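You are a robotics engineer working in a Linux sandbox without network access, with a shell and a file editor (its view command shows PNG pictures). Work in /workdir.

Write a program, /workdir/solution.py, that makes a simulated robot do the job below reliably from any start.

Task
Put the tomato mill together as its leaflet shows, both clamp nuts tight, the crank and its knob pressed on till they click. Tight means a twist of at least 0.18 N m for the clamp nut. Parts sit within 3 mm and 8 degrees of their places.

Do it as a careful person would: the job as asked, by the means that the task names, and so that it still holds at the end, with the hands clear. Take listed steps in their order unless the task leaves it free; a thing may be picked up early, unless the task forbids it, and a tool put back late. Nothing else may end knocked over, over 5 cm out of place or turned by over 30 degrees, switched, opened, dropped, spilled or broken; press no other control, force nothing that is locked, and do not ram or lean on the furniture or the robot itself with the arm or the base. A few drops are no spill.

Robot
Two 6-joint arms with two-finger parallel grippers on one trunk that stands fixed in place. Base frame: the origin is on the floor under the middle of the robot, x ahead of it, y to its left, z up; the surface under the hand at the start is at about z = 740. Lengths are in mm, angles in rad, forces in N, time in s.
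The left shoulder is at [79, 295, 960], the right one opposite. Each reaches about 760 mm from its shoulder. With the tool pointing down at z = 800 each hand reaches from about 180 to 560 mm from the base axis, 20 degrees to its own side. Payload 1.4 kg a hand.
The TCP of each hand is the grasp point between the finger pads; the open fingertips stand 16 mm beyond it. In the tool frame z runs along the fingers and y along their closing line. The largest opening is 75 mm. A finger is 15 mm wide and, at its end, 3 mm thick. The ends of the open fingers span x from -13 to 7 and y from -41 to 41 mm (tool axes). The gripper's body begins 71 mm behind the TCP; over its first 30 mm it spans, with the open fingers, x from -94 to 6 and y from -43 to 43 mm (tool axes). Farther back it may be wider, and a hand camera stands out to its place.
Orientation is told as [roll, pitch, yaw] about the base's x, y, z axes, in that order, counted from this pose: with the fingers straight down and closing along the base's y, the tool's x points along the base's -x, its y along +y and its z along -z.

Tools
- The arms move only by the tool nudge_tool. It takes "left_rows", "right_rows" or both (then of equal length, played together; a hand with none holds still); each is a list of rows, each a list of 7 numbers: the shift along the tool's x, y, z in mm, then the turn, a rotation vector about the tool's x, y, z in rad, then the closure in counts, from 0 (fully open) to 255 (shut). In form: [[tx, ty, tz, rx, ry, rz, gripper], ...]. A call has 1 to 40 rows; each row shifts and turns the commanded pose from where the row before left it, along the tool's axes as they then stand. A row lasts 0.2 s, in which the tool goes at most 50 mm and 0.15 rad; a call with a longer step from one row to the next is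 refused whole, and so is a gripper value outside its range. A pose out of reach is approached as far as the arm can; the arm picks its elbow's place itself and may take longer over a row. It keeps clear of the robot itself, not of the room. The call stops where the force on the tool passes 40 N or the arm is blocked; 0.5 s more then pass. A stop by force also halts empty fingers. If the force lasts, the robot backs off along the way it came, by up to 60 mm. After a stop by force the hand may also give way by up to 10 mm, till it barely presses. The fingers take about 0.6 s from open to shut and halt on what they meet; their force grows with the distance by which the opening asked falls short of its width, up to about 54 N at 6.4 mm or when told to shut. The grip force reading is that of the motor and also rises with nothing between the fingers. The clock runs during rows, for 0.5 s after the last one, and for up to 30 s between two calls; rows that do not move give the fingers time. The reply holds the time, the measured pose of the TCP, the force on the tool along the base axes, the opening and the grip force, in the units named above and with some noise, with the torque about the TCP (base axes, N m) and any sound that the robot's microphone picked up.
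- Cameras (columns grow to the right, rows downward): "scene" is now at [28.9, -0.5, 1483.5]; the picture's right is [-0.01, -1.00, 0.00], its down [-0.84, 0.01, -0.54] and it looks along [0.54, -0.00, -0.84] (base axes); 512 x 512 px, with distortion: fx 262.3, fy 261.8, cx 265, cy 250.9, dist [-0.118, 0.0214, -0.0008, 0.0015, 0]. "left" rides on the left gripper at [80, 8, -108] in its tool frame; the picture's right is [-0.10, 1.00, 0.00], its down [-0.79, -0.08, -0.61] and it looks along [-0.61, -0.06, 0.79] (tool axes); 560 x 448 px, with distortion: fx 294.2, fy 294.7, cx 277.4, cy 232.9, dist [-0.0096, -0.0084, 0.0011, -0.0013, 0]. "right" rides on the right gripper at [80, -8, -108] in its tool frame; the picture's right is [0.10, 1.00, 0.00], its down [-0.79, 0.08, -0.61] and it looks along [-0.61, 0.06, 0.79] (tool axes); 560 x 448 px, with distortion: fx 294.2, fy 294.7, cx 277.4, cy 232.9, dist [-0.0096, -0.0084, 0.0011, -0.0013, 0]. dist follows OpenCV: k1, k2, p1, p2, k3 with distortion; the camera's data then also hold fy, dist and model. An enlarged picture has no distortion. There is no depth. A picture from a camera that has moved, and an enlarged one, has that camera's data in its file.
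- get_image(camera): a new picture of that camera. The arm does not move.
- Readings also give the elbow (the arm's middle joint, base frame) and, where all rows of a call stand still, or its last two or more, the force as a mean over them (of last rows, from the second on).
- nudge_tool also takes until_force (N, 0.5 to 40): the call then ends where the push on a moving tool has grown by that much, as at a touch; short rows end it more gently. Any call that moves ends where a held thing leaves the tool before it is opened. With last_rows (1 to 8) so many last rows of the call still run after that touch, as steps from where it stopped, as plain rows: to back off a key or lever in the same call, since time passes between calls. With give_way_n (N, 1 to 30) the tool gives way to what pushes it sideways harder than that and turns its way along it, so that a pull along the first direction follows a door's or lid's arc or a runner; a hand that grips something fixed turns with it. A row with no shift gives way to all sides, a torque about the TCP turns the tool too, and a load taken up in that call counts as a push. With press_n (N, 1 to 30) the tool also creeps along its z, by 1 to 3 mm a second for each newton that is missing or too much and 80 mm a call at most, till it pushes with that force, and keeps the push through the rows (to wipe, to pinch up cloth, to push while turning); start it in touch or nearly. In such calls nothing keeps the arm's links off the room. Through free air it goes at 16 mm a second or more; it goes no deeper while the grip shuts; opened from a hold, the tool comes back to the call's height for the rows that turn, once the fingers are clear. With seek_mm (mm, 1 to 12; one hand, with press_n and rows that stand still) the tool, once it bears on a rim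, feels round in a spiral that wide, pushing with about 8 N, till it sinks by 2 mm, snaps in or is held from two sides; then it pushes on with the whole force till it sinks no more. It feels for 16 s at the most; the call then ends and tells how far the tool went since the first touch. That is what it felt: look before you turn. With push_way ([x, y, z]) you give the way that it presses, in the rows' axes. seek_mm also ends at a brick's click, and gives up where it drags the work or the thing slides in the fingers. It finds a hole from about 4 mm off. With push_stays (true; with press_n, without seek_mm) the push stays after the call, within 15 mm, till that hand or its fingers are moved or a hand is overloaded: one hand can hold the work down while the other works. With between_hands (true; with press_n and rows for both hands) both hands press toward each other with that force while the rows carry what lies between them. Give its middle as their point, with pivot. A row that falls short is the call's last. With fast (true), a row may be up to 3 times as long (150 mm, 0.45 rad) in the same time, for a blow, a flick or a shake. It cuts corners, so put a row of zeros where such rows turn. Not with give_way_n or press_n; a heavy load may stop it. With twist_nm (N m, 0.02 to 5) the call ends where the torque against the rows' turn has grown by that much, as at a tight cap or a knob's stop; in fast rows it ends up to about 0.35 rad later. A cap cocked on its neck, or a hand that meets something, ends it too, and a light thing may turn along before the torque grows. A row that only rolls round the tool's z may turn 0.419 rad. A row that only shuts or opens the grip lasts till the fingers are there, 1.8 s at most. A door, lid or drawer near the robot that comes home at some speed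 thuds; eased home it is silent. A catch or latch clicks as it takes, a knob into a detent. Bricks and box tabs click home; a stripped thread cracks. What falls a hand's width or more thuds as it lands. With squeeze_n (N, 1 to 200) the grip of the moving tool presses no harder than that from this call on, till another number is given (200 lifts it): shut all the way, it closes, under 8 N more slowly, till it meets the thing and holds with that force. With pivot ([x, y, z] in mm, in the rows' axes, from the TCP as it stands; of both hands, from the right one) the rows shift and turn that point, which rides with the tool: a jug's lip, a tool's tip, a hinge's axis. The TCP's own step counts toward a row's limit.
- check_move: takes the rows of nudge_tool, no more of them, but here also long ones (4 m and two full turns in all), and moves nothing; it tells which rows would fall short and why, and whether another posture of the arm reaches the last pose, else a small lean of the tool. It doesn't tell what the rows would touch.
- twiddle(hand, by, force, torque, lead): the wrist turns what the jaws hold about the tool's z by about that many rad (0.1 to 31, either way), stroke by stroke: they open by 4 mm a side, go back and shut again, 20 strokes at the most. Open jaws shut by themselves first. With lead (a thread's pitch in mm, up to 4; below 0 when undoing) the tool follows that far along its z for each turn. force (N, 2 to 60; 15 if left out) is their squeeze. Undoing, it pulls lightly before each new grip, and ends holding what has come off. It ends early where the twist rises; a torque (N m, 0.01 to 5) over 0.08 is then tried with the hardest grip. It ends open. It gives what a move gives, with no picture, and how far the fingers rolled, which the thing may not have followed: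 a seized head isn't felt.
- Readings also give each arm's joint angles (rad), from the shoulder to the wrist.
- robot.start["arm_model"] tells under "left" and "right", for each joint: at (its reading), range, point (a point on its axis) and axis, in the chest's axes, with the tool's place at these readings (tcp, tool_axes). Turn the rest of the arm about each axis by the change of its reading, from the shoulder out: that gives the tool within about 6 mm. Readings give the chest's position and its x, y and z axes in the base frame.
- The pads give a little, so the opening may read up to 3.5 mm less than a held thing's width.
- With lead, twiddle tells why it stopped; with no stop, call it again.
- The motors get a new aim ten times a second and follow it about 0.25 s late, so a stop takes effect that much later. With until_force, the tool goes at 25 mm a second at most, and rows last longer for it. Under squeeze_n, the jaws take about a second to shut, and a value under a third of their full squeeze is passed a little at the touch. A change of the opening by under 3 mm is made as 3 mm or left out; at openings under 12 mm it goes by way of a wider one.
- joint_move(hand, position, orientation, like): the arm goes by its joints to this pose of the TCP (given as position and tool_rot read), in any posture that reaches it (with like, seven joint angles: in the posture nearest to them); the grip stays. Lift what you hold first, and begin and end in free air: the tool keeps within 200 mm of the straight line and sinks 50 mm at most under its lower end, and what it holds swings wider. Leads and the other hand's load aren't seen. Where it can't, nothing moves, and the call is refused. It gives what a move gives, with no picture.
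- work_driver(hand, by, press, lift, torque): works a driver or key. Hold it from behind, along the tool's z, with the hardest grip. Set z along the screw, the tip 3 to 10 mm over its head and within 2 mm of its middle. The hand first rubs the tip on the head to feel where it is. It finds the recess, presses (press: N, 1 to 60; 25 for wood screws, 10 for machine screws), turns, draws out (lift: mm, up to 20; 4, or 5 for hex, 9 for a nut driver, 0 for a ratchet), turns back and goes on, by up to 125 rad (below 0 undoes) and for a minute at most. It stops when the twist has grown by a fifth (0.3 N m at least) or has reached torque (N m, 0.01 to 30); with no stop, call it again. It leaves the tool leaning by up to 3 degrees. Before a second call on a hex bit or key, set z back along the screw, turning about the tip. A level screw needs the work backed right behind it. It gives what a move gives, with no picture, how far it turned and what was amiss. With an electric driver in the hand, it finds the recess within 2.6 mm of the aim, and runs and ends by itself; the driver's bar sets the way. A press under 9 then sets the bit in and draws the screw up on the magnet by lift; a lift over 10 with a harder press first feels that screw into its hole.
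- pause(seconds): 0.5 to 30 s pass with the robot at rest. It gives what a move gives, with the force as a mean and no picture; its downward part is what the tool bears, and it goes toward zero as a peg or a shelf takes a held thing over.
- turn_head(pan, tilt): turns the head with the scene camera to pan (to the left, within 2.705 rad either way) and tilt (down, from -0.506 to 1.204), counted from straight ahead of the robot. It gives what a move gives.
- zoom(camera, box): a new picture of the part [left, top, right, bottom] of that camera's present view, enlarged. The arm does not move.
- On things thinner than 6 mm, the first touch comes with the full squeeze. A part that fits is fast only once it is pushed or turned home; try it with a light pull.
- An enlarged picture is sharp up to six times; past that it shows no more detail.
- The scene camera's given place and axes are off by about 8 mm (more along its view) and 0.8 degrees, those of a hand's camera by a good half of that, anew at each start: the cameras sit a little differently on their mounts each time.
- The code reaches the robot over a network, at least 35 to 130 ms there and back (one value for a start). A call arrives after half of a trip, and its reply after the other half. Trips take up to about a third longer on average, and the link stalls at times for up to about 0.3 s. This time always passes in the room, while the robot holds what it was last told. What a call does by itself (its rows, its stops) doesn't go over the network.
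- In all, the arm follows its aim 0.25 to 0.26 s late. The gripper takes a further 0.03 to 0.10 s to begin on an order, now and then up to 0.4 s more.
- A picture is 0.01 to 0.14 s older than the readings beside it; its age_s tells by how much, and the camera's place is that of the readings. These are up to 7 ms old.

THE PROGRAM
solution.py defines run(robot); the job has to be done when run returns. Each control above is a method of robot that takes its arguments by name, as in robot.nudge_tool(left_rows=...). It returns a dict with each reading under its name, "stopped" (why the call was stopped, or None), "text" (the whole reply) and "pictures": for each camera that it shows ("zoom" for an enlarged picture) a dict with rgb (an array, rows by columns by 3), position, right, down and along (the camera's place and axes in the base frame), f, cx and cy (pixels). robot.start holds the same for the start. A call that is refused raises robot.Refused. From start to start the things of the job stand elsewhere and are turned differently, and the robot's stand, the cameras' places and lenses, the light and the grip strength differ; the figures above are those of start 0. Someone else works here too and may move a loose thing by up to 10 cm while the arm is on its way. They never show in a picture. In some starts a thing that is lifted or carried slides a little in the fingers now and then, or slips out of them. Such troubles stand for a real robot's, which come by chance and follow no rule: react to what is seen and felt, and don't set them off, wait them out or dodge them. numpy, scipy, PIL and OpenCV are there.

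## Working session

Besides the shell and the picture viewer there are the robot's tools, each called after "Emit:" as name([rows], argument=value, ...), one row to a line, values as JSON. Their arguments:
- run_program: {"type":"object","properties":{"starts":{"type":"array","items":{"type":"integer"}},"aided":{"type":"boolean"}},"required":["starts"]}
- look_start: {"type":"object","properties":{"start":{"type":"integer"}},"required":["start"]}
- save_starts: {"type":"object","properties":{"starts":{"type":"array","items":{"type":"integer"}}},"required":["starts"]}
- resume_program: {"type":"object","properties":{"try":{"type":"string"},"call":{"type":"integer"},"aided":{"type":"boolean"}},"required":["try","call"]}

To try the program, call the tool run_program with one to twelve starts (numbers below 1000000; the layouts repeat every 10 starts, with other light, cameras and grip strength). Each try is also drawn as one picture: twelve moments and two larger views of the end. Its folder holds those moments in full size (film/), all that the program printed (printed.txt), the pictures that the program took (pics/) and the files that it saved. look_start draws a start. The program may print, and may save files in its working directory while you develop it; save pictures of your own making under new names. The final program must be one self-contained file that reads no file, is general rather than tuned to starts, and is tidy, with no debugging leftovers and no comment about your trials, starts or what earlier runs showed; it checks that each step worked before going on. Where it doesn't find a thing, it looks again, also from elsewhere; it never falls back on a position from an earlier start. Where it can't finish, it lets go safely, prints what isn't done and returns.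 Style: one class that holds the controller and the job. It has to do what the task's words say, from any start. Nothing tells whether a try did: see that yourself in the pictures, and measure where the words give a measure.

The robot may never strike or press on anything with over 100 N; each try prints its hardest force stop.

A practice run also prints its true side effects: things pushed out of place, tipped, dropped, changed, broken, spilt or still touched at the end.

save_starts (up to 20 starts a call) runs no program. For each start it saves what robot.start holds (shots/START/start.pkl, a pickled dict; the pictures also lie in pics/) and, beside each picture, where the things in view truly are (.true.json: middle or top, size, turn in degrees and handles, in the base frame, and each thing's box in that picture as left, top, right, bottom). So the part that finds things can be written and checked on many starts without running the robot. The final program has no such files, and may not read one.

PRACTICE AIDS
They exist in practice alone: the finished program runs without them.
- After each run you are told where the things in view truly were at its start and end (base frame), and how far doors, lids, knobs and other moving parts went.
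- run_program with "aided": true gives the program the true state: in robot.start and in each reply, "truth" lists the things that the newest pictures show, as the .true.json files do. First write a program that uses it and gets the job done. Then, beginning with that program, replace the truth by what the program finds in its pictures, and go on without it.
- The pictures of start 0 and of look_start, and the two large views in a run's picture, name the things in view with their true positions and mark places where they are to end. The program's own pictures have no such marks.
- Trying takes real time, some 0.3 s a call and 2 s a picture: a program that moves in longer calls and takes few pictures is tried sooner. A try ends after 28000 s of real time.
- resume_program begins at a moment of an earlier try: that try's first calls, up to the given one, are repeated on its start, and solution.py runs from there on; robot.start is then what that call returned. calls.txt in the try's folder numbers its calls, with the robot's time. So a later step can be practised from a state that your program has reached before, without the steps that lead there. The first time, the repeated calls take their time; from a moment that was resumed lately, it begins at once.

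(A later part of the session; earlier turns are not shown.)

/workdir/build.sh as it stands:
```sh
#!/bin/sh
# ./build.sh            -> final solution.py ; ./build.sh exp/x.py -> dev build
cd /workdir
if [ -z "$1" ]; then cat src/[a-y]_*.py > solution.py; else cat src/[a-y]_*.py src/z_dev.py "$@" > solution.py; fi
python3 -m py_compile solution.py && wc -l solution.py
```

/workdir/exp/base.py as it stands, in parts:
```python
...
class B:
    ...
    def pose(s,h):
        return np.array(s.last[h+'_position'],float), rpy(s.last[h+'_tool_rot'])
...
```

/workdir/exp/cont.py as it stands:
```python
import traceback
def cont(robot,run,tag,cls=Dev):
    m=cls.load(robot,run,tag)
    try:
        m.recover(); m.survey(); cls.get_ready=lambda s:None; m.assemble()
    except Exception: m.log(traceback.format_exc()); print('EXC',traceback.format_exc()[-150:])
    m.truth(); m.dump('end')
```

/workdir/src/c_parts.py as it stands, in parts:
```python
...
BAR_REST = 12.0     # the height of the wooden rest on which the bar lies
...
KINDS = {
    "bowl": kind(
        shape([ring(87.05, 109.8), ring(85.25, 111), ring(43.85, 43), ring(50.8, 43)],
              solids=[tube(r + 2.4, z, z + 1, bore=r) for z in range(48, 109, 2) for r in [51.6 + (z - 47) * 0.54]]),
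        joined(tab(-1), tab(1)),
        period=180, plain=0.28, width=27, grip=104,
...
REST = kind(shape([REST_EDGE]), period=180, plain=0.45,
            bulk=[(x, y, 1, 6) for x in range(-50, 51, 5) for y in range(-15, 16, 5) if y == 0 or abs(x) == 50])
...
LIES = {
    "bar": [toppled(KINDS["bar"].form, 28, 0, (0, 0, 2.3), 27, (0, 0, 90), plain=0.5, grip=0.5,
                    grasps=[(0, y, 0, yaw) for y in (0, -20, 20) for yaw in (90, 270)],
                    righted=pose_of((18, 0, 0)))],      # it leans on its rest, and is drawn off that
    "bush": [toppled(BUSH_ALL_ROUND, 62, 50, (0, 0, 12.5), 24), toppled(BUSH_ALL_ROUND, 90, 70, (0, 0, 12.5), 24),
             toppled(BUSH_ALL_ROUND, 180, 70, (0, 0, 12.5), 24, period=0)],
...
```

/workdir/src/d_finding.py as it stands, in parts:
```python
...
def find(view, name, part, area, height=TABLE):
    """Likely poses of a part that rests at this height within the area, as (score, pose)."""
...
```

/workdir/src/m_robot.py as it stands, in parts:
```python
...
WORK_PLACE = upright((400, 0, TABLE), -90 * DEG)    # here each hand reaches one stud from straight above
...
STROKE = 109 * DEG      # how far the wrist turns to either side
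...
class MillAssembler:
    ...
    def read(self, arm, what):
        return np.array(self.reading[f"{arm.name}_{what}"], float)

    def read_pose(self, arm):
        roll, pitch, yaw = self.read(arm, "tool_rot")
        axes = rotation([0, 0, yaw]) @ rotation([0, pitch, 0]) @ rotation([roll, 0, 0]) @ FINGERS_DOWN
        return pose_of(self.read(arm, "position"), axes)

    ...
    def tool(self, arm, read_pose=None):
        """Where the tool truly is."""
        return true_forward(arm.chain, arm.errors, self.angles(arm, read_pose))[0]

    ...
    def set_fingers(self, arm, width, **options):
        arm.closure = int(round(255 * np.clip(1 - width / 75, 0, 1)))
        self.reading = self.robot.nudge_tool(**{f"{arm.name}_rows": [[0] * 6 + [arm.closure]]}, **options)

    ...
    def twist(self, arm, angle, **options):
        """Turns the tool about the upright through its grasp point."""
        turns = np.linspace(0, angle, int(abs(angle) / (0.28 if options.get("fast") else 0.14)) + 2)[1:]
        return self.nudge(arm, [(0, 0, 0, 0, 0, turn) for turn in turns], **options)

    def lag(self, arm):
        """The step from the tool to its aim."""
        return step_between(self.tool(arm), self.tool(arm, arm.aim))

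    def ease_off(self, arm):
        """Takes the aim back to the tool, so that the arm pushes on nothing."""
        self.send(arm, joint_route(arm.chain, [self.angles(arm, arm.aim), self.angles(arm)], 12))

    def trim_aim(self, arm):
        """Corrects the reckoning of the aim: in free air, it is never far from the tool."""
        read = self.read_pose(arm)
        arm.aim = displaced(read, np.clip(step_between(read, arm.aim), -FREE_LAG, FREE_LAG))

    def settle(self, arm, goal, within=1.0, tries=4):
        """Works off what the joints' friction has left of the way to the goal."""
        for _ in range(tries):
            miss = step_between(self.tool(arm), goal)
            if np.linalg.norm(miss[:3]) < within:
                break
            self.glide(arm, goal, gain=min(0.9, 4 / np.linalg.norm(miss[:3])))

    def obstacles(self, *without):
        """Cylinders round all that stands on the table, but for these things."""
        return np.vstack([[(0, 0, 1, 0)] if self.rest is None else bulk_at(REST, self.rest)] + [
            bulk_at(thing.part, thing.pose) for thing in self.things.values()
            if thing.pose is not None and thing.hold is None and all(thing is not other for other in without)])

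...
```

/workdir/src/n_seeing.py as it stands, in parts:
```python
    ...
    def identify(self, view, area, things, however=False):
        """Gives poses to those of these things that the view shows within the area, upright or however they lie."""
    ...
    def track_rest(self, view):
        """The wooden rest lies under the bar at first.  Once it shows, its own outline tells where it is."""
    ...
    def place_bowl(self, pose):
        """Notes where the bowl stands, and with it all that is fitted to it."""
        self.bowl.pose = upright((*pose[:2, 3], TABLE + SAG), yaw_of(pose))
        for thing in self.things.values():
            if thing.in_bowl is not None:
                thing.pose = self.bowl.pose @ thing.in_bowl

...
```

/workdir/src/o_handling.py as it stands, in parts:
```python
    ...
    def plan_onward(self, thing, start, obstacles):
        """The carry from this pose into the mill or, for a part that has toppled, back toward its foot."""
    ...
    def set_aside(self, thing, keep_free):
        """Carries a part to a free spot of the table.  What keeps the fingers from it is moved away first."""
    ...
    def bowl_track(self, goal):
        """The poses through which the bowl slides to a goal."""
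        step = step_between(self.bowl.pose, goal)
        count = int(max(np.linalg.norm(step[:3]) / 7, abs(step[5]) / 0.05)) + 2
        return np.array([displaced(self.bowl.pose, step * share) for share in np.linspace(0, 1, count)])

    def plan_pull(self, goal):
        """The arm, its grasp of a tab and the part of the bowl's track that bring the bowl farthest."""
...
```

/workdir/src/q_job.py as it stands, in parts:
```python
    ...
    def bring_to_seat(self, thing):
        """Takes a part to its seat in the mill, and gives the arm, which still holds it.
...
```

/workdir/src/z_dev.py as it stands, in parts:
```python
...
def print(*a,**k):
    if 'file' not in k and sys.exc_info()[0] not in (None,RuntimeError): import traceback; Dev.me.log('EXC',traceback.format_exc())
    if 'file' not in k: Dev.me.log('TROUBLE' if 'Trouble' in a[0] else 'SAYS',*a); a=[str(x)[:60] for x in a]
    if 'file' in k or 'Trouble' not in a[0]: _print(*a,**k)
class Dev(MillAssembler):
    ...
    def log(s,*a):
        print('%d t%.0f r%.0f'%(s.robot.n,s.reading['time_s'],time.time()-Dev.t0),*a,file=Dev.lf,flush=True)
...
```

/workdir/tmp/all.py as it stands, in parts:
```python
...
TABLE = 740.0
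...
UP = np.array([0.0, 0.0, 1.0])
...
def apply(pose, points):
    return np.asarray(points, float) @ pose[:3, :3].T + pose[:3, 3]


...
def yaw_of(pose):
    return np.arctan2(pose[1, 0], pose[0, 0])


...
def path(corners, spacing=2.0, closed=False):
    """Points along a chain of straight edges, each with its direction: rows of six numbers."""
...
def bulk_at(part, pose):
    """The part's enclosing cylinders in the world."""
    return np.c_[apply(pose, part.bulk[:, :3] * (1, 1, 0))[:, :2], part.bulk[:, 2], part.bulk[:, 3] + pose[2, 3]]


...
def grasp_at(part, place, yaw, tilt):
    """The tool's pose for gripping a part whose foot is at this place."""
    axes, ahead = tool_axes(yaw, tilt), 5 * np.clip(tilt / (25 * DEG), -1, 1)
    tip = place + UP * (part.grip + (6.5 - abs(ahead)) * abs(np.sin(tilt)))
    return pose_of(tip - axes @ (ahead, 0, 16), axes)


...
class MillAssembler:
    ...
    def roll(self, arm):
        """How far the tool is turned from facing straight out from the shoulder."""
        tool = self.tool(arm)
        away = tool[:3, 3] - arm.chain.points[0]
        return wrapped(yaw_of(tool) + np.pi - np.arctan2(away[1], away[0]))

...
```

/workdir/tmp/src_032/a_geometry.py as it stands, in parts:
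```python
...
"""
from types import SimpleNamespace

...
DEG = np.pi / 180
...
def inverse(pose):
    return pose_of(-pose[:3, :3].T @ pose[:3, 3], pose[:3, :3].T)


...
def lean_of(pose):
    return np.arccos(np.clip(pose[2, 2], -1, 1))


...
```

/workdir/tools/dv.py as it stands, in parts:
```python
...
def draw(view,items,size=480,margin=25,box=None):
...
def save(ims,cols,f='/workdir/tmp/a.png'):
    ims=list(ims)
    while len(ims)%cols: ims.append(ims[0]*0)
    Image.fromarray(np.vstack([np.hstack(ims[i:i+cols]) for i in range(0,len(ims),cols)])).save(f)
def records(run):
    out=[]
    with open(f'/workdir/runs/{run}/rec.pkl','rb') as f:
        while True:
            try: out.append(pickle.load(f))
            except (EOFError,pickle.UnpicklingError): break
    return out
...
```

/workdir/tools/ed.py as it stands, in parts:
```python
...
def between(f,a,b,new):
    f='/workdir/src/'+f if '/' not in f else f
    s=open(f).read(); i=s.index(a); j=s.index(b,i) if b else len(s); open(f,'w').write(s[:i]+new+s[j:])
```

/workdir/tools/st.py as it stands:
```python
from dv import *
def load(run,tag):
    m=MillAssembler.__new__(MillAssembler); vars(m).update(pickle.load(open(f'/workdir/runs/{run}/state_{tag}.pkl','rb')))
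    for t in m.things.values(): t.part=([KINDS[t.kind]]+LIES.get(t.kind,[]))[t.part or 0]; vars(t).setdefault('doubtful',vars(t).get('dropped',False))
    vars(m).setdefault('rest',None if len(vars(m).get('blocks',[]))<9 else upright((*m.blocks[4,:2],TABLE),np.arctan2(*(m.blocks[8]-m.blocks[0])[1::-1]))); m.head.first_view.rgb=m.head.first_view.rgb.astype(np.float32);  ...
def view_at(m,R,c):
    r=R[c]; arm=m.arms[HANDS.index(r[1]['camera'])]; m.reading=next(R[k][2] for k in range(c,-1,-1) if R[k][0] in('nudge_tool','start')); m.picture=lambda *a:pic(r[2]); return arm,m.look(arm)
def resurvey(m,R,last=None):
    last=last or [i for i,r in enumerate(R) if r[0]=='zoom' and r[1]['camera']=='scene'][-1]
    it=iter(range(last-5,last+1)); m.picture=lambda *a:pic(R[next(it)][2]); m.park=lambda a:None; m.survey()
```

```bash
cd /workdir && sed -i 's/^from types import SimpleNamespace/from itertools import product\nfrom types import SimpleNamespace/' src/a_geometry.py && cat > tools/fake2.py <<'E'
# offline: plan a whole job from the second survey of real runs: fake2.py RUN_startN ...
import sys; sys.path.insert(0,'tools')
from st import *
def rig(m,o):
    def carry(t,p): o.append('%s %s%d (%d,%d)>(%d,%d) c%d'%(t.name,p.arm.name[0],round(180-lean_of(p.pick)/DEG),*t.pose[:2,3],*p.goal[:2,3],p.cost)); t.pose=p.goal
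    def pull(goal):
        a,g,t=m.plan_pull(goal); o.append('PULL %s%d %d/%d'%(a.name[0],round(180-lean_of(g)/DEG),len(t),len(m.bowl_track(goal))-1)); m.place_bowl(t[-1])
    def pick(t,p): o.append('%s:%s%d c%d'%(t.name,p.arm.name[0],round(180-lean_of(p.pick)/DEG),p.cost)); t.pose=p.goal; t.origin=t.pose; t.in_bowl=inverse(m.bowl.pose)@p.goal
    m.carry=carry; m.pick=pick; m.set_in=m.survey=m.search=lambda *a:None; m.pull_bowl=pull
def fresh(run):
    m=load(run,'end'); R=records(run); m.rest=None; m.work_place=WORK_PLACE
    for t in m.things.values(): t.pose=t.in_bowl=t.origin=t.seat=t.hold=None; t.doubtful=False
    c=[int(l.split()[0]) for l in open(f'runs/{run}/log.txt') if 'SURVEY' in l][1]
    m.reading=next(R[k][2] for k in range(c,-1,-1) if R[k][0]=='nudge_tool'); resurvey(m,R,c); return m
if __name__=='__main__':
  for run in sys.argv[1:]:
    m=fresh(run); o=[]; rig(m,o); t0=time.time()
    try:
        for t in m.parts: m.bring_to_seat(t)
    except Exception as e: o.append('FAIL %r'%e)
    print(run,'%.0fs'%(time.time()-t0),'; '.join(o),flush=True)
E
./build.sh exp/full.py; (python3 tools/fake2.py 033_start9{0,1,2,3,4} > tmp/o1 2>&1 & python3 tools/fake2.py 033_start9{5,6,7,8,9} > tmp/o2 2>&1; wait); cat tmp/o1 tmp/o2
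```

```text
2036 solution.py
033_start90 8s nut 2 l0 (374,110)>(340,360) c1; bush r0 (429,-44)>(320,-180) c5; disc r10 (454,-145)>(520,-160) c4; PULL l15 34/34; disc:r15 c6; paddle:r45 c21; bar:r15 c9; bush:r15 c6; nut 1 l15 (295,159)>(300,-160) c9; nut 1:r0 c16; nut 2:l0 c12; crank:l10 c13; knob:l10 c4
033_start91 10s disc r0 (349,-143)>(340,-240) c1; knob l0 (357,100)>(340,320) c0; bush r0 (402,-20)>(280,-140) c0; PULL l40 32/32; disc:r15 c6; paddle:r10 c6; bar:r15 c9; bush:r10 c17; nut 1 l5 (443,148)>(260,180) c2; nut 1:l0 c21; nut 2 l35 (653,165)>(340,-200) c19; nut 2:r0 c13; crank:l15 c6; knob:l10 c5
033_start92 10s nut 1 r0 (308,-72)>(280,-180) c0; bush l5 (377,-40)>(280,160) c2; PULL r10 19/34; PULL l10 15/15; disc:r15 c6; paddle:r25 c11; bar:r10 c8; bush:l15 c19; nut 1:r0 c12; nut 2:l0 c17; crank l25 (590,152)>(320,360) c16; crank:l15 c7; knob:l15 c6
033_start93 12s disc r0 (358,-117)>(280,-160) c0; bush l0 (396,38)>(320,180) c2; nut 1 l10 (423,-19)>(340,280) c13; PULL l40 35/35; disc:r5 c14; paddle:r40 c16; bar:r15 c9; bush:l15 c6; nut 1:l0 c14; nut 2 l25 (509,217)>(320,-180) c10; nut 2:r0 c14; crank l20 (579,248)>(400,340) c9; crank:l15 c6; knob:l15 c6
033_start94 3s nut 2 l0 (338,-10)>(300,200) c1; bush l0 (371,134)>(340,280) c0; PULL l15 33/33; disc:r15 c6; paddle:r25 c11; bar:r30 c16; bush:l15 c6; nut 1:r0 c16; nut 2:l0 c13; crank:l15 c14; knob:l10 c5
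033_start95 5s nut 1 r30 (427,-26)>(360,-220) c13; PULL l20 32/32; disc:r15 c6; paddle:r40 c17; bar:r15 c9; bush:l15 c6; nut 1:r0 c13; nut 2:l0 c27; crank:l15 c24; knob:l15 c6
033_start96 10s knob l0 (362,36)>(340,260) c0; bush r0 (373,-97)>(440,-220) c3; PULL l35 32/32; disc:r15 c6; paddle:r20 c9; bar:r15 c9; bush:r15 c6; nut 1 l0 (332,166)>(280,200) c2; nut 1:l0 c13; nut 2 l15 (433,180)>(300,-160) c9; nut 2:r0 c14; crank l20 (569,167)>(340,360) c8; crank:l15 c7; knob:l15 c6
033_start97 9s disc r0 (461,-140)>(300,-200) c0; PULL l10 32/32; disc:r15 c6; paddle:r35 c17; bar:r15 c10; bush l20 (327,110)>(340,340) c24; bush:l15 c6; nut 1 l15 (571,265)>(340,340) c6; nut 1:l0 c14; nut 2 l30 (641,288)>(320,-200) c12; nut 2:r0 c14; crank:l15 c14; knob:l15 c6
033_start98 7s nut 1 l0 (349,99)>(340,200) c0; bush l0 (367,47)>(340,300) c5; nut 2 r0 (381,-111)>(420,-200) c4; PULL l15 30/30; disc:r15 c6; paddle:r40 c16; bar:r10 c9; bush:l15 c6; nut 1:l0 c12; nut 2:r0 c12; crank:l15 c18; knob:r10 c11
033_start99 6s disc r0 (341,-5)>(300,-220) c0; PULL l20 32/32; disc:r15 c7; paddle:r10 c4; bar:r15 c9; bush:l15 c15; nut 1 l0 (335,225)>(340,260) c0; nut 1:l0 c12; nut 2 l30 (620,258)>(340,-200) c12; nut 2:r0 c13; crank:l0 c16; knob r30 (622,-155)>(420,-220) c12; knob:r15 c6
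```

```bash
cd /workdir && cat > tmp/w6.py <<'E'
import sys,re; sys.path.insert(0,'tools')
from fake2 import *
m=load('033_start90','rec743'); t=m.things['crank']; o=[]; rig(m,o)
try: m.set_aside(t,bulk_at(m.bowl.part, m.work_place) + (0, 0, 20, 0))
except RuntimeError as e: print(e)
print(o, bool(m.plan_onward(t,t.pose,m.obstacles(t))))
run='033_start92'; m=load(run,'end'); R=records(run); t=m.things['bar']; ims=[]
for c,(x,y) in ((223,(533,-343)),(232,(493,-397)),(240,(537,-387))):
    a,v=view_at(m,R,c); t.pose=None
    print([(round(max([s for s,_ in find(v,'bar',SimpleNamespace(**{**vars(p),'plain':0}),(x-90,x+90,y-90,y+90),h)],default=0),2)) for p in [KINDS['bar']]+LIES['bar'] for h in (740,746,752)])
    m.identify(v,(x-90,x+90,y-90,y+90),[t],True); m.track_rest(v)
    if t.pose is not None:
        p=m.plan_onward(t,t.pose,m.obstacles(t)); print(t.pose[:3,3],p and (p.cost,p.pick[:3,3],p.goal[:3,3])); ims.append(draw(v,[(t.part.form,t.pose),(REST.form,m.rest)],400))
save(ims,3)
E
python3 tmp/w6.py
```

```text
['crank l0 (248,169)>(320,320) c91'] True
[np.float32(0.44), np.float32(0.45), np.float32(0.48), np.float32(0.95), np.float32(0.86), np.float32(0.75)]
[ 536.66 -346.63  740.  ] (np.float64(15.69733572845416), array([ 535.85, -346.64,  757.39]), array([ 536.55, -328.64,  740.  ]))
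[np.float32(0.29), np.float32(0.39), np.float32(0.39), np.float32(0.7), np.float32(0.68), np.float32(0.62)]
[ 536.33 -347.09  740.  ] (np.float64(14.461282819582681), array([ 535.52, -347.09,  757.39]), array([ 536.24, -329.09,  740.  ]))
[np.float32(0.45), np.float32(0.38), np.float32(0.48), np.float32(0.86), np.float32(0.84), np.float32(0.76)]
[ 536.5  -348.93  740.  ] (np.float64(14.511412060307451), array([ 535.69, -348.93,  757.39]), array([ 536.45, -330.93,  740.  ]))
```

View /workdir/tmp/a.png

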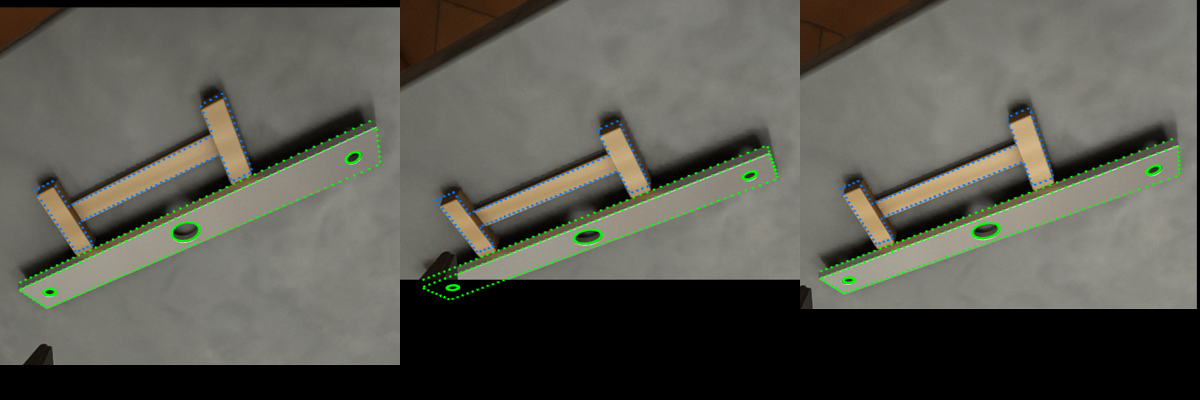

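```bash
cd /workdir && python3 - <<'E'
import sys; sys.path.insert(0,'tools')
from ed import *
between('n_seeing.py',"            parts = [KINDS[name]] + LIES","        for _, name, part, pose in sorted(found",'''            ways = [(part, 0) for part in [KINDS[name]] + LIES.get(name, [])]
            if name == "bar":
                ways = [(KINDS[name], BAR_REST), (KINDS[name], BAR_REST / 2)] + ways
            found += [(score, name, part, pose) for part, height in (ways if however else ways[:1])
                      for score, pose in find(view, name, part, area, TABLE + height)]
''')
E
cat > exp/r.py <<'E'
class Upto(Dev):
    last='bar'
    def fit(s,t):
        super().fit(t)
        if t.name==Upto.last:
            for x in s.parts: x.done=True
def run(robot):
    if robot.start['time_s']<600: cont(robot,'033_start92','rec209',Upto)
    else: Upto.last='crank'; cont(robot,'033_start90','rec674',Upto)
E
./build.sh exp/cont.py exp/r.py
```

```text
2047 solution.py
```

Emit:
resume_program(try="033_start92", call=209, aided=true)

```text
start 92: the program ran to its end; ended at 492 s after 85 calls; force stops 0; side effects: none; picture: runs/034_start92/film.png
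truly, at the start (base frame, mm): tomato mill bowl middle [588.0, -84.0, 805.0], turned -86.0 degrees; sieve disc middle [398.0, -287.0, 751.0], turned 98.0 degrees; mill paddle middle [599.0, -290.0, 789.0], turned -1.0 degrees; bridge bar middle [542.0, -385.0, 754.0], turned -1.0 degrees; bearing bush middle [378.0, -44.0, 748.0], turned 45.0 degrees; clamp nut middle [309.0, -75.0, 747.0], turned 28.0 degrees; clamp nut middle [475.0, 127.0, 747.0], turned 161.0 degrees; mill crank middle [618.0, 133.0, 753.0], turned -30.0 degrees; crank knob middle [374.0, 198.0, 760.0], turned 27.0 degrees; mozzarella slice middle [457.0, 228.0, 754.0], turned -90.0 degrees; mozzarella slice middle [460.0, 292.0, 754.0], turned 90.0 degrees; sausage slice middle [523.0, 228.0, 754.0], turned -53.0 degrees; tomato half middle [526.0, 292.0, 756.0], turned 127.0 degrees; wooden rest middle [542.0, -385.0, 746.0], turned -1.0 degrees; prep board middle [557.0, 260.0, 744.0], turned -90.0 degrees
truly, at the end (base frame, mm): tomato mill bowl middle [455.0, -1.0, 805.0], turned -179.0 degrees; sieve disc middle [405.0, -2.0, 794.0], turned 141.0 degrees; mill paddle middle [405.0, -2.0, 834.0], turned 1.0 degrees; bridge bar middle [403.0, -3.0, 855.0], turned 91.0 degrees; bearing bush middle [285.0, 175.0, 748.0], turned 45.0 degrees; clamp nut middle [279.0, -181.0, 747.0], turned 18.0 degrees; clamp nut middle [475.0, 127.0, 747.0], turned 161.0 degrees; mill crank middle [618.0, 133.0, 753.0], turned -30.0 degrees; crank knob middle [374.0, 198.0, 760.0], turned 27.0 degrees; mozzarella slice middle [460.0, 292.0, 754.0], turned 90.0 degrees; mozzarella slice middle [457.0, 228.0, 754.0], turned -90.0 degrees; pizza base middle [557.0, 515.0, 761.0], turned -90.0 degrees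; wooden rest middle [542.0, -385.0, 746.0], turned -1.0 degrees; tomato half middle [526.0, 292.0, 756.0], turned 127.0 degrees; round board middle [557.0, 515.0, 746.0], turned 90.0 degrees; sausage slice middle [523.0, 228.0, 754.0], turned -53.0 degrees
The tomato mill is assembled.
```

Emit:
resume_program(try="033_start90", call=674, aided=true)

```text
start 90: the program ran to its end; ended at 1323 s after 118 calls; force stops 0; side effects: none; picture: runs/035_start90/film.png
truly, at the start (base frame, mm): tomato mill bowl middle [571.0, 99.0, 805.0], turned -87.0 degrees; sieve disc middle [446.0, -146.0, 751.0], turned 96.0 degrees; mill paddle middle [654.0, -129.0, 789.0], turned 101.0 degrees; bridge bar middle [514.0, -254.0, 754.0], turned 5.0 degrees; bearing bush middle [421.0, -44.0, 748.0], turned 143.0 degrees; clamp nut middle [367.0, 111.0, 747.0], turned -132.0 degrees; clamp nut middle [289.0, 160.0, 747.0], turned -60.0 degrees; mill crank middle [288.0, 251.0, 753.0], turned -73.0 degrees; crank knob middle [387.0, 245.0, 760.0], turned -6.0 degrees; wooden rest middle [514.0, -254.0, 746.0], turned 5.0 degrees; mozzarella slice middle [457.0, 378.0, 754.0], turned -90.0 degrees; sausage slice middle [523.0, 378.0, 754.0], turned -53.0 degrees; mozzarella slice middle [460.0, 442.0, 754.0], turned 90.0 degrees; tomato half middle [526.0, 442.0, 756.0], turned 127.0 degrees; prep board middle [557.0, 410.0, 744.0], turned -90.0 degrees; sausage slice middle [589.0, 378.0, 754.0], turned -16.0 degrees
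truly, at the end (base frame, mm): tomato mill bowl middle [449.0, 14.0, 805.0], turned -178.0 degrees; sieve disc middle [398.0, 11.0, 794.0], turned 160.0 degrees; mill paddle middle [398.0, 11.0, 834.0], turned -176.0 degrees; bridge bar middle [399.0, 11.0, 855.0], turned 92.0 degrees; bearing bush middle [399.0, 11.0, 858.0], turned -154.0 degrees; clamp nut middle [403.0, -85.0, 871.0], turned -118.0 degrees; clamp nut middle [395.0, 109.0, 871.0], turned -99.0 degrees; mill crank middle [371.0, 8.0, 883.0], turned -175.0 degrees; crank knob middle [387.0, 245.0, 760.0], turned -6.0 degrees; mozzarella slice middle [460.0, 442.0, 754.0], turned 90.0 degrees; mozzarella slice middle [457.0, 378.0, 754.0], turned -90.0 degrees; tomato half middle [526.0, 442.0, 756.0], turned 127.0 degrees; sausage slice middle [523.0, 378.0, 754.0], turned -53.0 degrees; prep board middle [557.0, 410.0, 744.0], turned -90.0 degrees; wooden rest middle [515.0, -254.0, 746.0], turned 5.0 degrees; tomato half middle [592.0, 442.0, 756.0], turned 164.0 degrees
The tomato mill is assembled.
```

```bash
cd /workdir; tools/t 030 | grep -oE "nut[LR] [^|]*T[^|]*" | head -20; grep -n "torque grew" runs/030_start70/log.txt | cut -c1-330; awk '$1>=0' runs/030_start70/log.txt | grep -B12 -A12 -m1 "torque grew" | cut -c1-170
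```

```text
nutR 6 T T ok 40.0 
nutL 12 s1+ 6 T T ok 39.8 
nutR 6 T T ok 39.7 
nutL 6 T T ok 39.7 
nutR 6 T T ok 39.8 
nutL 6 T T ok 39.8 
nutR 6 T T ok 40.0 
nutL 12 s1+ 6 T T ok 39.7 
nutR 6 T T ok 39.6 
nutL 7 T T ok 39.9 
nutL 6 T T ok 39.8 
nutR 6 T T ok 39.6 
nutL 6 T T ok 40.0 
nutR 6 T T ok 39.6 
nutL 6 T T ok 40.1 
nutR 6 T T ok 39.6 
nutL 6 T T ok 39.8 
nutR 6 T T ok 39.7 
390:350 t587 r1350   mv28 r [404.0 -92.0 880.7] y-74.6 l0.9 lag [0.0 0.0 0.0 0.0 0.0 0.0] F [-0.1 0.2 0.6] M [0.11 -0.30 0.00] Fm [] w 26.6 {'stopped': 'stopped in row 28 (right hand): the torque grew by the amount asked; the commanded pose is now the measured one', 'stopped in row 28 (right hand)': 'the torque grew by the amoun
397:357 t595 r1375   mv7 r [404.0 -93.9 879.1] y-47.3 l1.4 lag [0.0 0.0 0.0 0.0 0.0 0.0] F [-1.0 0.3 0.3] M [-0.10 0.02 -0.08] Fm [] w 26.6 {'stopped': 'stopped in row 4 (right hand): the torque grew by the amount asked; the commanded pose is now the measured one', 'stopped in row 4 (right hand)': 'the torque grew by the amount 
517:465 t777 r2009   mv28 l [396.9 102.7 878.3] y-132.7 l0.6 lag [0.0 0.0 0.0 0.0 0.0 0.0] F [-1.4 0.7 -0.3] M [0.11 0.13 -0.14] Fm [] w 25.8 {'stopped': 'stopped in row 28 (left hand): the torque grew by the amount asked; the commanded pose is now the measured one', 'stopped in row 28 (left hand)': 'the torque grew by the amoun
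523:471 t783 r2030   mv7 l [396.5 100.4 879.6] y-91.9 l0.3 lag [0.0 0.0 0.0 0.0 0.0 0.0] F [-1.8 2.5 -1.3] M [-0.07 0.11 -0.21] Fm [] w 26.5 {'stopped': 'stopped in row 3 (left hand): the torque grew by the amount asked; the commanded pose is now the measured one', 'stopped in row 3 (left hand)': 'the torque grew by the amount a
338 t557 r1246   grip r [406.7 -90.9 882.8] y-76.9 l1.0 lag [-0.5 0.8 0.2 0.1 0.0 -0.2] F [-1.0 0.5 -0.2] M [-0.01 0.01 0.00] Fm [-0.7 -0.0 -0.2] w 41.8 
339 t560 r1258   mv14 r [408.1 -89.7 882.6] y139.7 l0.6 lag [-1.9 -0.3 0.5 0.4 0.2 0.2] F [3.1 1.5 -0.2] M [0.01 0.04 -0.03] Fm [] w 41.8 
340 t561 r1261   mv1 r [407.4 -89.5 881.4] y139.8 l0.5 lag [-1.4 0.7 -0.6 -0.1 -0.0 0.0] F [0.6 1.0 0.7] M [-0.02 0.02 0.00] Fm [] w 41.8 
341 t562 r1263   mv1 r [406.3 -88.8 881.2] y139.8 l0.4 lag [0.2 1.2 -1.5 -0.3 -0.3 -0.1] F [-1.4 -1.2 -0.9] M [-0.02 -0.01 0.03] Fm [] w 41.8 
342 t563 r1266   grip r [405.2 -90.5 880.9] y139.6 l0.5 lag [1.3 2.9 -1.3 0.2 -0.4 0.1] F [-1.3 -1.0 0.0] M [0.11 -0.04 0.04] Fm [-1.1 -1.1 0.5] w 26.8 
343 t569 r1290   mv28 r [405.4 -91.5 882.6] y-76.3 l0.6 lag [1.1 3.8 -2.9 0.5 -0.3 -1.4] F [-1.4 -2.5 4.6] M [0.26 -0.50 0.10] Fm [] w 26.6 
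344 t570 r1292   mv1 r [405.4 -92.1 882.8] y-76.0 l0.7 lag [-0.0 0.6 -0.2 0.1 -0.0 -0.2] F [0.1 0.6 0.0] M [0.05 -0.16 0.01] Fm [] w 26.6 
345 t571 r1295   grip r [405.4 -92.2 882.7] y-76.1 l0.7 lag [-0.0 0.7 -0.1 0.1 -0.0 -0.2] F [-0.8 -0.4 -0.8] M [0.03 -0.06 0.01] Fm [0.1 0.1 -0.3] w 41.8 
346 t574 r1304   mv14 r [407.5 -92.1 881.2] y139.6 l0.4 lag [-2.0 0.6 1.4 0.2 0.0 0.1] F [1.2 1.7 -0.4] M [0.00 0.00 -0.05] Fm [] w 41.8 
347 t575 r1306   mv1 r [406.5 -90.2 882.3] y139.9 l0.3 lag [-0.6 2.1 -1.2 0.0 0.0 -0.1] F [-1.7 -0.9 -0.6] M [-0.02 -0.02 -0.01] Fm [] w 41.8 
348 t576 r1308   mv1 r [407.4 -87.5 879.8] y140.0 l0.2 lag [-0.2 1.2 -1.2 -0.1 -0.0 -0.5] F [-1.2 -0.9 0.4] M [-0.05 -0.01 0.01] Fm [] w 41.8 
349 t577 r1313   grip r [405.1 -90.3 879.7] y139.7 l0.8 lag [2.1 4.0 -1.1 0.6 -0.5 -0.2] F [-2.2 -3.3 0.1] M [0.14 -0.19 -0.04] Fm [-1.8 -1.9 0.2] w 26.6 
350 t587 r1350   mv28 r [404.0 -92.0 880.7] y-74.6 l0.9 lag [0.0 0.0 0.0 0.0 0.0 0.0] F [-0.1 0.2 0.6] M [0.11 -0.30 0.00] Fm [] w 26.6 {'stopped': 'stopped in row 28 (ri
351 t588 r1352   mv1 r [404.1 -91.8 880.7] y-74.8 l0.9 lag [-0.1 -0.1 -0.0 -0.0 -0.0 0.2] F [-0.8 -0.3 -0.5] M [0.08 -0.24 0.00] Fm [-0.5 -0.6 0.2] w 26.6 
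352 t589 r1355   grip r [404.0 -91.7 880.7] y-74.7 l0.9 lag [0.0 -0.2 -0.0 -0.0 -0.0 0.1] F [-0.4 0.1 0.4] M [0.02 0.00 0.02] Fm [-1.1 -0.5 0.0] w 41.8 
353 t590 r1359   mv3 r [403.2 -92.7 882.4] y-30.4 l0.7 lag [0.8 0.8 -1.8 -0.2 -0.0 0.7] F [-4.7 -2.0 -0.3] M [0.00 -0.03 -0.04] Fm [] w 41.8 
354 t591 r1362   mv1 r [405.9 -89.8 880.3] y-30.0 l0.7 lag [0.7 0.3 -1.4 0.1 0.2 0.1] F [-3.6 -1.7 -0.9] M [0.02 0.03 -0.01] Fm [] w 41.8 
355 t591 r1364   mv1 r [408.4 -87.8 879.4] y-30.0 l0.2 lag [0.1 -0.3 -1.5 0.3 0.2 -0.2] F [-2.5 -1.4 0.4] M [0.01 -0.01 0.03] Fm [] w 41.8 
356 t593 r1369   grip r [404.8 -92.3 879.4] y-29.8 l1.3 lag [3.7 4.2 -1.5 1.0 -0.7 -0.5] F [-1.5 -0.9 0.0] M [0.11 -0.09 0.11] Fm [-1.6 -1.2 0.4] w 26.6 
357 t595 r1375   mv7 r [404.0 -93.9 879.1] y-47.3 l1.4 lag [0.0 0.0 0.0 0.0 0.0 0.0] F [-1.0 0.3 0.3] M [-0.10 0.02 -0.08] Fm [] w 26.6 {'stopped': 'stopped in row 4 (rig
358 t596 r1377   mv1 r [404.1 -93.8 879.2] y-47.4 l1.3 lag [-0.1 -0.1 -0.0 -0.1 0.1 0.1] F [-1.1 -0.6 0.0] M [0.04 -0.09 -0.09] Fm [-1.0 0.1 0.2] w 26.6 
359 t596 r1380   mv1 l [397.2 117.6 861.7] y-88.0 l34.7 lag [-0.2 0.6 0.0 -0.0 -0.0 0.2] F [-1.9 0.1 -1.0] M [-0.05 -0.09 0.02] Fm [] w 27.8 
360 t597 r1382   grip l [397.6 118.2 861.6] y-88.5 l34.4 lag [-0.6 0.0 0.1 -0.3 0.3 0.4] F [0.2 -0.1 0.2] M [0.00 -0.02 -0.01] Fm [-0.0 -0.1 -0.1] w 49.8 
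361 t599 r1385   mv4 l [395.2 144.6 894.7] y-88.0 l33.7 lag [0.8 -1.0 4.1 -1.0 -0.3 0.3] F [-0.8 -1.4 -1.6] M [0.00 -0.02 0.03] Fm [] w 49.8 
362 t599 r1387   mv1 r [404.1 -93.9 879.4] y-47.3 l1.3 lag [-0.0 0.1 0.0 0.0 0.0 0.0] F [-1.1 -0.5 -0.2] M [0.10 -0.16 -0.08] Fm [] w 26.6 
```

```bash
cd /workdir && cat > solution.py <<'E'
def run(robot):
    def step(d):
        r=robot.nudge_tool(right_rows=[[0,0,0,0,0,d*0.01745,255]])
        T=robot.get_image(camera='right').get('truth',[])
        y=[t['yaw'] for t in T if 'nut' in t['name'] and t['centre'][1]<0]
        return '%.2f/%.1f/%s'%(r['right_moment'][2],r['right_tool_rot'][2]*57.3,y and y[0])
    print('cw',*[step(1) for _ in range(11)])
    print('ccw',*[step(-1.5) for _ in range(16)])
E
```

```text
(no output)
```

Emit:
resume_program(try="030_start70", call=358, aided=true)

```text
start 70: the program ran to its end; ended at 619 s after 54 calls; force stops 0; side effects: mill bridge is still touched; mill nut1 is still touched; picture: runs/036_start70/film.png
truly, at the start (base frame, mm): tomato mill bowl middle [571.0, 99.0, 805.0], turned -87.0 degrees; sieve disc middle [446.0, -146.0, 751.0], turned 96.0 degrees; mill paddle middle [654.0, -129.0, 789.0], turned 101.0 degrees; bridge bar middle [514.0, -254.0, 754.0], turned 5.0 degrees; bearing bush middle [421.0, -44.0, 748.0], turned 143.0 degrees; clamp nut middle [367.0, 111.0, 747.0], turned -132.0 degrees; clamp nut middle [289.0, 160.0, 747.0], turned -60.0 degrees; mill crank middle [288.0, 251.0, 753.0], turned -73.0 degrees; crank knob middle [387.0, 245.0, 760.0], turned -6.0 degrees; wooden rest middle [514.0, -254.0, 746.0], turned 5.0 degrees; mozzarella slice middle [457.0, 378.0, 754.0], turned -90.0 degrees; sausage slice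 middle [523.0, 378.0, 754.0], turned -53.0 degrees; mozzarella slice middle [460.0, 442.0, 754.0], turned 90.0 degrees
truly, at the end (base frame, mm): tomato mill bowl middle [442.0, 6.0, 805.0], turned -177.0 degrees; sieve disc middle [391.0, 4.0, 795.0], turned 121.0 degrees; mill paddle middle [391.0, 4.0, 835.0], turned -176.0 degrees; bridge bar middle [393.0, 5.0, 856.0], turned 93.0 degrees; bearing bush middle [392.0, 4.0, 859.0], turned -150.0 degrees; clamp nut middle [330.0, 360.0, 747.0], turned -132.0 degrees; clamp nut middle [397.0, -93.0, 866.0], turned -170.0 degrees; mill crank middle [288.0, 251.0, 753.0], turned -73.0 degrees; crank knob middle [387.0, 245.0, 760.0], turned -6.0 degrees; wooden rest middle [514.0, -254.0, 746.0], turned 5.0 degrees; mozzarella slice middle [457.0, 378.0, 754.0], turned -90.0 degrees; sausage slice middle [523.0, 378.0, 754.0], turned -53.0 degrees; sausage slice middle [589.0, 378.0, 754.0], turned -16.0 degrees; mozzarella slice middle [460.0, 442.0, 754.0], turned 90.0 degrees; prep board middle [557.0, 410.0, 744.0], turned -90.0 degrees; tomato half middle [526.0, 442.0, 756.0], turned 127.0 degrees
cw 0.02/-50.1/179.0 0.12/-50.0/179.0 0.14/-50.3/179.0 0.21/-51.0/178.0 0.20/-51.6/178.0 0.23/-52.7/176.0 0.21/-54.0/175.0 0.32/-55.0/174.0 0.23/-55.6/173.0 0.18/-56.7/172.0 0.29/-57.8/171.0
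ccw 0.06/-58.0/171.0 -0.06/-57.6/171.0 -0.24/-56.8/172.0 -0.22/-55.8/173.0 -0.17/-54.7/174.0 -0.18/-53.2/175.0 -0.20/-51.5/177.0 -0.21/-50.2/178.0 -0.20/-48.6/180.0 -0.13/-47.2/-179.0 -0.20/-45.5/-177.0 -0.24/-44.1/-176.0 -0.26/-42.9/-174.0 -0.16/-41.2/-173.0 -0.17/-40.0/-172.0 -0.27/-38.3/-170.0
```

```bash
cd /workdir && cat > solution.py <<'E'
def run(robot):
    def rel():
        T=robot.get_image(camera='right').get('truth',[])
        y=[t['yaw'] for t in T if 'nut' in t['name'] and t['centre'][1]<0]; b=[t['yaw'] for t in T if 'bar' in t['name']]
        return '%s,%s'%(y and int(y[0]),b and int(b[0]))
    def show(r): return '%.2f/%.1f/%s%s%s'%(r['right_moment'][2],r['right_tool_rot'][2]*57.3,rel(),' STOP' if r['stopped'] else '',r.get('heard') or '')
    print('load',show(robot.nudge_tool(right_rows=[[0,0,0,0,0,0.06,255]])),*[show(robot.pause(seconds=s)) for s in (0.5,1,2,4,8)])
    for t in (0.2,0.25,0.3,0.35,0.4,0.5,0.6):
        print(t,show(robot.nudge_tool(right_rows=[[0,0,0,0,0,0.07,255]]*10,twist_nm=t)),show(robot.pause(seconds=1)))
E
```

```text
(no output)
```

Emit:
resume_program(try="030_start70", call=358, aided=true)

```text
start 70: the program ran to its end; ended at 637 s after 40 calls; force stops 0; side effects: mill bridge is still touched; mill nut1 is still touched; picture: runs/037_start70/film.png
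truly, at the start (base frame, mm): tomato mill bowl middle [571.0, 99.0, 805.0], turned -87.0 degrees; sieve disc middle [446.0, -146.0, 751.0], turned 96.0 degrees; mill paddle middle [654.0, -129.0, 789.0], turned 101.0 degrees; bridge bar middle [514.0, -254.0, 754.0], turned 5.0 degrees; bearing bush middle [421.0, -44.0, 748.0], turned 143.0 degrees; clamp nut middle [367.0, 111.0, 747.0], turned -132.0 degrees; clamp nut middle [289.0, 160.0, 747.0], turned -60.0 degrees; mill crank middle [288.0, 251.0, 753.0], turned -73.0 degrees; crank knob middle [387.0, 245.0, 760.0], turned -6.0 degrees; wooden rest middle [514.0, -254.0, 746.0], turned 5.0 degrees; mozzarella slice middle [457.0, 378.0, 754.0], turned -90.0 degrees; sausage slice middle [523.0, 378.0, 754.0], turned -53.0 degrees; mozzarella slice middle [460.0, 442.0, 754.0], turned 90.0 degrees
truly, at the end (base frame, mm): tomato mill bowl middle [441.0, 6.0, 805.0], turned -179.0 degrees; sieve disc middle [390.0, 5.0, 795.0], turned 119.0 degrees; mill paddle middle [390.0, 5.0, 835.0], turned -178.0 degrees; bridge bar middle [391.0, 6.0, 855.0], turned 91.0 degrees; bearing bush middle [390.0, 5.0, 858.0], turned -151.0 degrees; clamp nut middle [330.0, 360.0, 747.0], turned -132.0 degrees; clamp nut middle [392.0, -92.0, 865.0], turned 138.0 degrees; mill crank middle [288.0, 251.0, 753.0], turned -73.0 degrees; crank knob middle [387.0, 245.0, 760.0], turned -6.0 degrees; wooden rest middle [514.0, -254.0, 746.0], turned 5.0 degrees; mozzarella slice middle [457.0, 378.0, 754.0], turned -90.0 degrees; sausage slice middle [523.0, 378.0, 754.0], turned -53.0 degrees; mozzarella slice middle [460.0, 442.0, 754.0], turned 90.0 degrees; prep board middle [557.0, 410.0, 744.0], turned -90.0 degrees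; tomato half middle [526.0, 442.0, 756.0], turned 127.0 degrees; leaflet middle [834.0, 47.0, 873.0], turned -90.0 degrees
load 0.32/-50.8/178,92 0.15/-51.0/178,92 0.15/-51.1/178,92 0.15/-51.1/178,92 0.16/-51.2/178,92 0.12/-51.3/178,92
0.2 -0.13/-54.2/175,92 STOP -0.08/-54.0/175,92
0.25 -0.11/-55.7/173,92 STOP -0.12/-55.7/173,92
0.3 -0.10/-57.7/171,92 STOP -0.09/-57.6/171,92
0.35 -0.06/-60.3/168,91 STOP -0.09/-60.3/168,91
0.4 -0.02/-69.7/159,91 STOP 0.00/-69.8/159,91
0.5 0.32/-89.5/139,91 0.22/-90.1/139,91
0.6 0.21/-90.4/138,91 0.17/-90.5/138,91
```

```bash
cd /workdir && cat > exp/r.py <<'E'
def run(robot):
  import traceback
  try:
    m=Dev.load(robot,'030_start70','nut1'); m.reading=robot.start; arm=m.arms[1]; nut=m.things['nut 1']
    for a in m.arms: a.aim=m.read_pose(a); a.closure=255
    def rel():
        T=m.robot.get_image(camera='right').get('truth',[])
        y=[t['yaw'] for t in T if 'nut' in t['name'] and t['centre'][1]<0]; b=[t['yaw'] for t in T if 'bar' in t['name']]
        return y[0]-b[0]
    tot=0; last=rel()
    for k in range(4):
        m.ease_off(arm); m.set_fingers(arm,42); m.twist(arm,STROKE-m.roll(arm),fast=True); m.trim_aim(arm)
        m.settle(arm, grasp_at(nut.part, apply(m.bowl.pose @ nut.seat, UP*1.5), yaw_of(m.tool(arm)) + np.pi, 0), 1.5, 2); m.set_fingers(arm,0); o=[]
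        for i in range(10):
            m.twist(arm,-20*DEG); M=m.read(arm,'moment')[2]; lag=m.lag(arm)[5]/DEG; h=m.reading.get('heard') or ''; r=rel(); tot+=(last-r+180)%360-180; last=r
            o.append('%d:%.2f/%.1f%s'%(tot,M,-lag,h))
        print(*o,file=sys.stdout)
  except Exception: print(traceback.format_exc()[-300:],file=sys.stdout)
E
./build.sh exp/r.py
```

```text
2049 solution.py
```

Emit:
resume_program(try="030_start70", call=358, aided=true)

```text
start 70: the program ran to its end; ended at 616 s after 24 calls; force stops 0; side effects: mill bridge is still touched; picture: runs/038_start70/film.png
truly, at the start (base frame, mm): tomato mill bowl middle [571.0, 99.0, 805.0], turned -87.0 degrees; sieve disc middle [446.0, -146.0, 751.0], turned 96.0 degrees; mill paddle middle [654.0, -129.0, 789.0], turned 101.0 degrees; bridge bar middle [514.0, -254.0, 754.0], turned 5.0 degrees; bearing bush middle [421.0, -44.0, 748.0], turned 143.0 degrees; clamp nut middle [367.0, 111.0, 747.0], turned -132.0 degrees; clamp nut middle [289.0, 160.0, 747.0], turned -60.0 degrees; mill crank middle [288.0, 251.0, 753.0], turned -73.0 degrees; crank knob middle [387.0, 245.0, 760.0], turned -6.0 degrees; wooden rest middle [514.0, -254.0, 746.0], turned 5.0 degrees; mozzarella slice middle [457.0, 378.0, 754.0], turned -90.0 degrees; sausage slice middle [523.0, 378.0, 754.0], turned -53.0 degrees; mozzarella slice middle [460.0, 442.0, 754.0], turned 90.0 degrees
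truly, at the end (base frame, mm): tomato mill bowl middle [441.0, 6.0, 805.0], turned 178.0 degrees; sieve disc middle [390.0, 8.0, 794.0], turned 117.0 degrees; mill paddle middle [390.0, 8.0, 834.0], turned 179.0 degrees; bridge bar middle [390.0, 9.0, 855.0], turned 89.0 degrees; bearing bush middle [390.0, 8.0, 858.0], turned -154.0 degrees; clamp nut middle [330.0, 360.0, 747.0], turned -132.0 degrees; clamp nut middle [387.0, -89.0, 865.0], turned 103.0 degrees; mill crank middle [288.0, 251.0, 753.0], turned -73.0 degrees; crank knob middle [387.0, 245.0, 760.0], turned -6.0 degrees; wooden rest middle [514.0, -254.0, 746.0], turned 5.0 degrees; mozzarella slice middle [457.0, 378.0, 754.0], turned -90.0 degrees; sausage slice middle [523.0, 378.0, 754.0], turned -53.0 degrees; mozzarella slice middle [460.0, 442.0, 754.0], turned 90.0 degrees; prep board middle [557.0, 410.0, 744.0], turned -90.0 degrees; tomato half middle [526.0, 442.0, 756.0], turned 127.0 degrees; leaflet middle [834.0, 47.0, 873.0], turned -90.0 degrees
rm,postures,**o)
                ~~~~~~~~~~~~^^^^^^^^^^^^^^^^^^
  File "solution.py", line 1053, in send
    raise RuntimeError(f"the {arm.name} hand was {stop}")
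RuntimeError: the right hand was stopped in row 3 (right hand): the held thing left the tool; the commanded pose is now the measured one
```

```bash
cd /workdir && cut -c1-200 runs/038_start70/log.txt | tail -12; cat > tmp/w7.py <<'E'
import sys; sys.path.insert(0,'tools')
from dv import *
R=records(sys.argv[1])
for i,(n,kw,r) in enumerate(R):
    if n=='get_image': print(i,[(t['name'][-4:],t['yaw'],t['tilt'],t['foot_top_z']) for t in r['truth'] if t['name'][-3:] in('nut','bar','owl') and t['centre'][1]<100])
print([t for t in R[-2][2]['truth'] if 'nut' in t['name']])
E
python3 tmp/w7.py 038_start70
```

```text
5 t601 r20   mv1 r [402.6 -95.5 878.7] y140.2 l0.4 lag [-0.2 1.1 1.4 -0.2 0.2 -0.3] F [1.9 0.5 -0.2] M [-0.01 -0.03 0.00] Fm [] w 41.6 
6 t602 r23   mv1 r [405.6 -95.2 882.4] y140.0 l0.5 lag [-2.2 2.2 -1.9 -0.6 0.4 -0.3] F [-0.8 -0.2 0.8] M [0.00 0.01 0.00] Fm [] w 41.6 
7 t603 r29   grip r [405.6 -93.6 882.1] y140.2 l0.3 lag [-2.3 0.6 -1.6 -0.4 0.3 -0.4] F [0.3 -0.4 1.5] M [0.12 -0.29 0.12] Fm [-0.1 -0.3 0.4] w 25.9 
8 t604 r35   mv3 r [405.2 -94.5 882.6] y122.2 l0.2 lag [-1.9 1.5 -2.1 0.1 0.0 -2.4] F [-3.7 -2.6 -0.1] M [0.04 -0.39 0.36] Fm [] w 25.9 
10 t606 r45   mv3 r [404.5 -94.9 882.9] y103.2 l0.7 lag [-1.1 1.9 -2.3 0.7 -0.1 -3.4] F [-5.7 -4.5 -1.2] M [0.22 -0.37 0.36] Fm [] w 25.9 
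12 t607 r53   mv3 r [402.5 -95.1 883.3] y83.6 l0.9 lag [0.8 2.0 -2.7 0.9 -0.1 -3.8] F [0.3 0.2 -0.2] M [0.16 0.01 0.44] Fm [] w 26.0 
14 t608 r60   mv3 r [399.9 -94.7 882.3] y65.3 l1.1 lag [3.4 1.7 -1.7 0.9 -0.6 -5.5] F [-4.5 -1.1 0.7] M [-0.02 -0.42 0.87] Fm [] w 26.0 
16 t610 r66   mv3 r [401.1 -91.4 881.7] y44.8 l0.8 lag [2.2 -1.6 -1.1 0.1 -0.6 -5.0] F [-2.6 -0.7 -1.9] M [0.00 0.01 0.63] Fm [] w 26.6 
18 t611 r73   mv3 r [398.9 -91.7 881.9] y27.2 l0.7 lag [4.4 -1.3 -1.3 0.2 -0.6 -7.4] F [1.2 1.2 0.1] M [0.17 -0.11 1.01] Fm [] w 25.9 
20 t612 r78   mv3 r [401.9 -92.5 881.8] y3.3 l0.6 lag [1.4 -0.5 -1.2 -0.1 -0.5 -3.5] F [1.0 0.2 2.6] M [0.08 -0.04 0.40] Fm [] w 25.9 
22 t614 r85   mv3 r [404.8 -94.2 881.9] y-18.9 l0.4 lag [-1.5 1.1 -1.3 0.2 0.3 -1.3] F [-1.7 -0.9 0.4] M [0.09 -0.01 0.05] Fm [] w 22.8 
24 t616 r93   mv3 r [409.6 -102.5 879.6] y-39.6 l2.4 lag [0.0 0.0 0.0 0.0 0.0 0.0] F [0.4 -0.6 0.5] M [-0.05 -0.01 0.02] Fm [] w 0.0 {'stopped': 'stopped in row 3 (right hand): the held thing left the
1 [('bowl', -178.0, 0, [740.0, 870.0]), (' bar', 92.0, 0, [853.0, 858.0]), (' nut', 179.0, 0, [858.0, 873.0])]
9 [('bowl', -178.0, 0, [739.0, 871.0]), (' bar', 92.0, 0, [853.0, 859.0]), (' nut', 161.0, 0, [858.0, 874.0])]
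11 [('bowl', -178.0, 1, [738.0, 872.0]), (' bar', 92.0, 0, [853.0, 859.0]), (' nut', 142.0, 1, [859.0, 874.0])]
13 [('bowl', -179.0, 1, [739.0, 872.0]), (' bar', 91.0, 0, [853.0, 859.0]), (' nut', 123.0, 1, [859.0, 874.0])]
15 [('bowl', -180.0, 0, [739.0, 871.0]), (' bar', 91.0, 0, [853.0, 858.0]), (' nut', 105.0, 0, [858.0, 873.0])]
17 [('bowl', -180.0, 0, [740.0, 870.0]), (' bar', 90.0, 0, [853.0, 858.0]), (' nut', 104.0, 0, [857.0, 872.0])]
19 [('bowl', 179.0, 0, [740.0, 870.0]), (' bar', 89.0, 0, [853.0, 858.0]), (' nut', 103.0, 0, [857.0, 872.0])]
21 [('bowl', 177.0, 0, [740.0, 871.0]), (' bar', 88.0, 0, [852.0, 859.0]), (' nut', 102.0, 0, [857.0, 872.0])]
23 [('bowl', 178.0, 0, [740.0, 870.0]), (' bar', 88.0, 0, [853.0, 858.0]), (' nut', 102.0, 0, [857.0, 872.0])]
[{'name': 'clamp nut', 'centre': [330.0, 360.0, 747.0], 'size': [28.0, 27.0, 15.0], 'yaw': -132.0, 'tilt': 0, 'foot_top_z': [740.0, 755.0]}, {'name': 'clamp nut', 'centre': [387.0, -90.0, 865.0], 'size': [28.0, 27.0, 15.0], 'yaw': 102.0, 'tilt': 0, 'foot_top_z': [857.0, 872.0]}]
```

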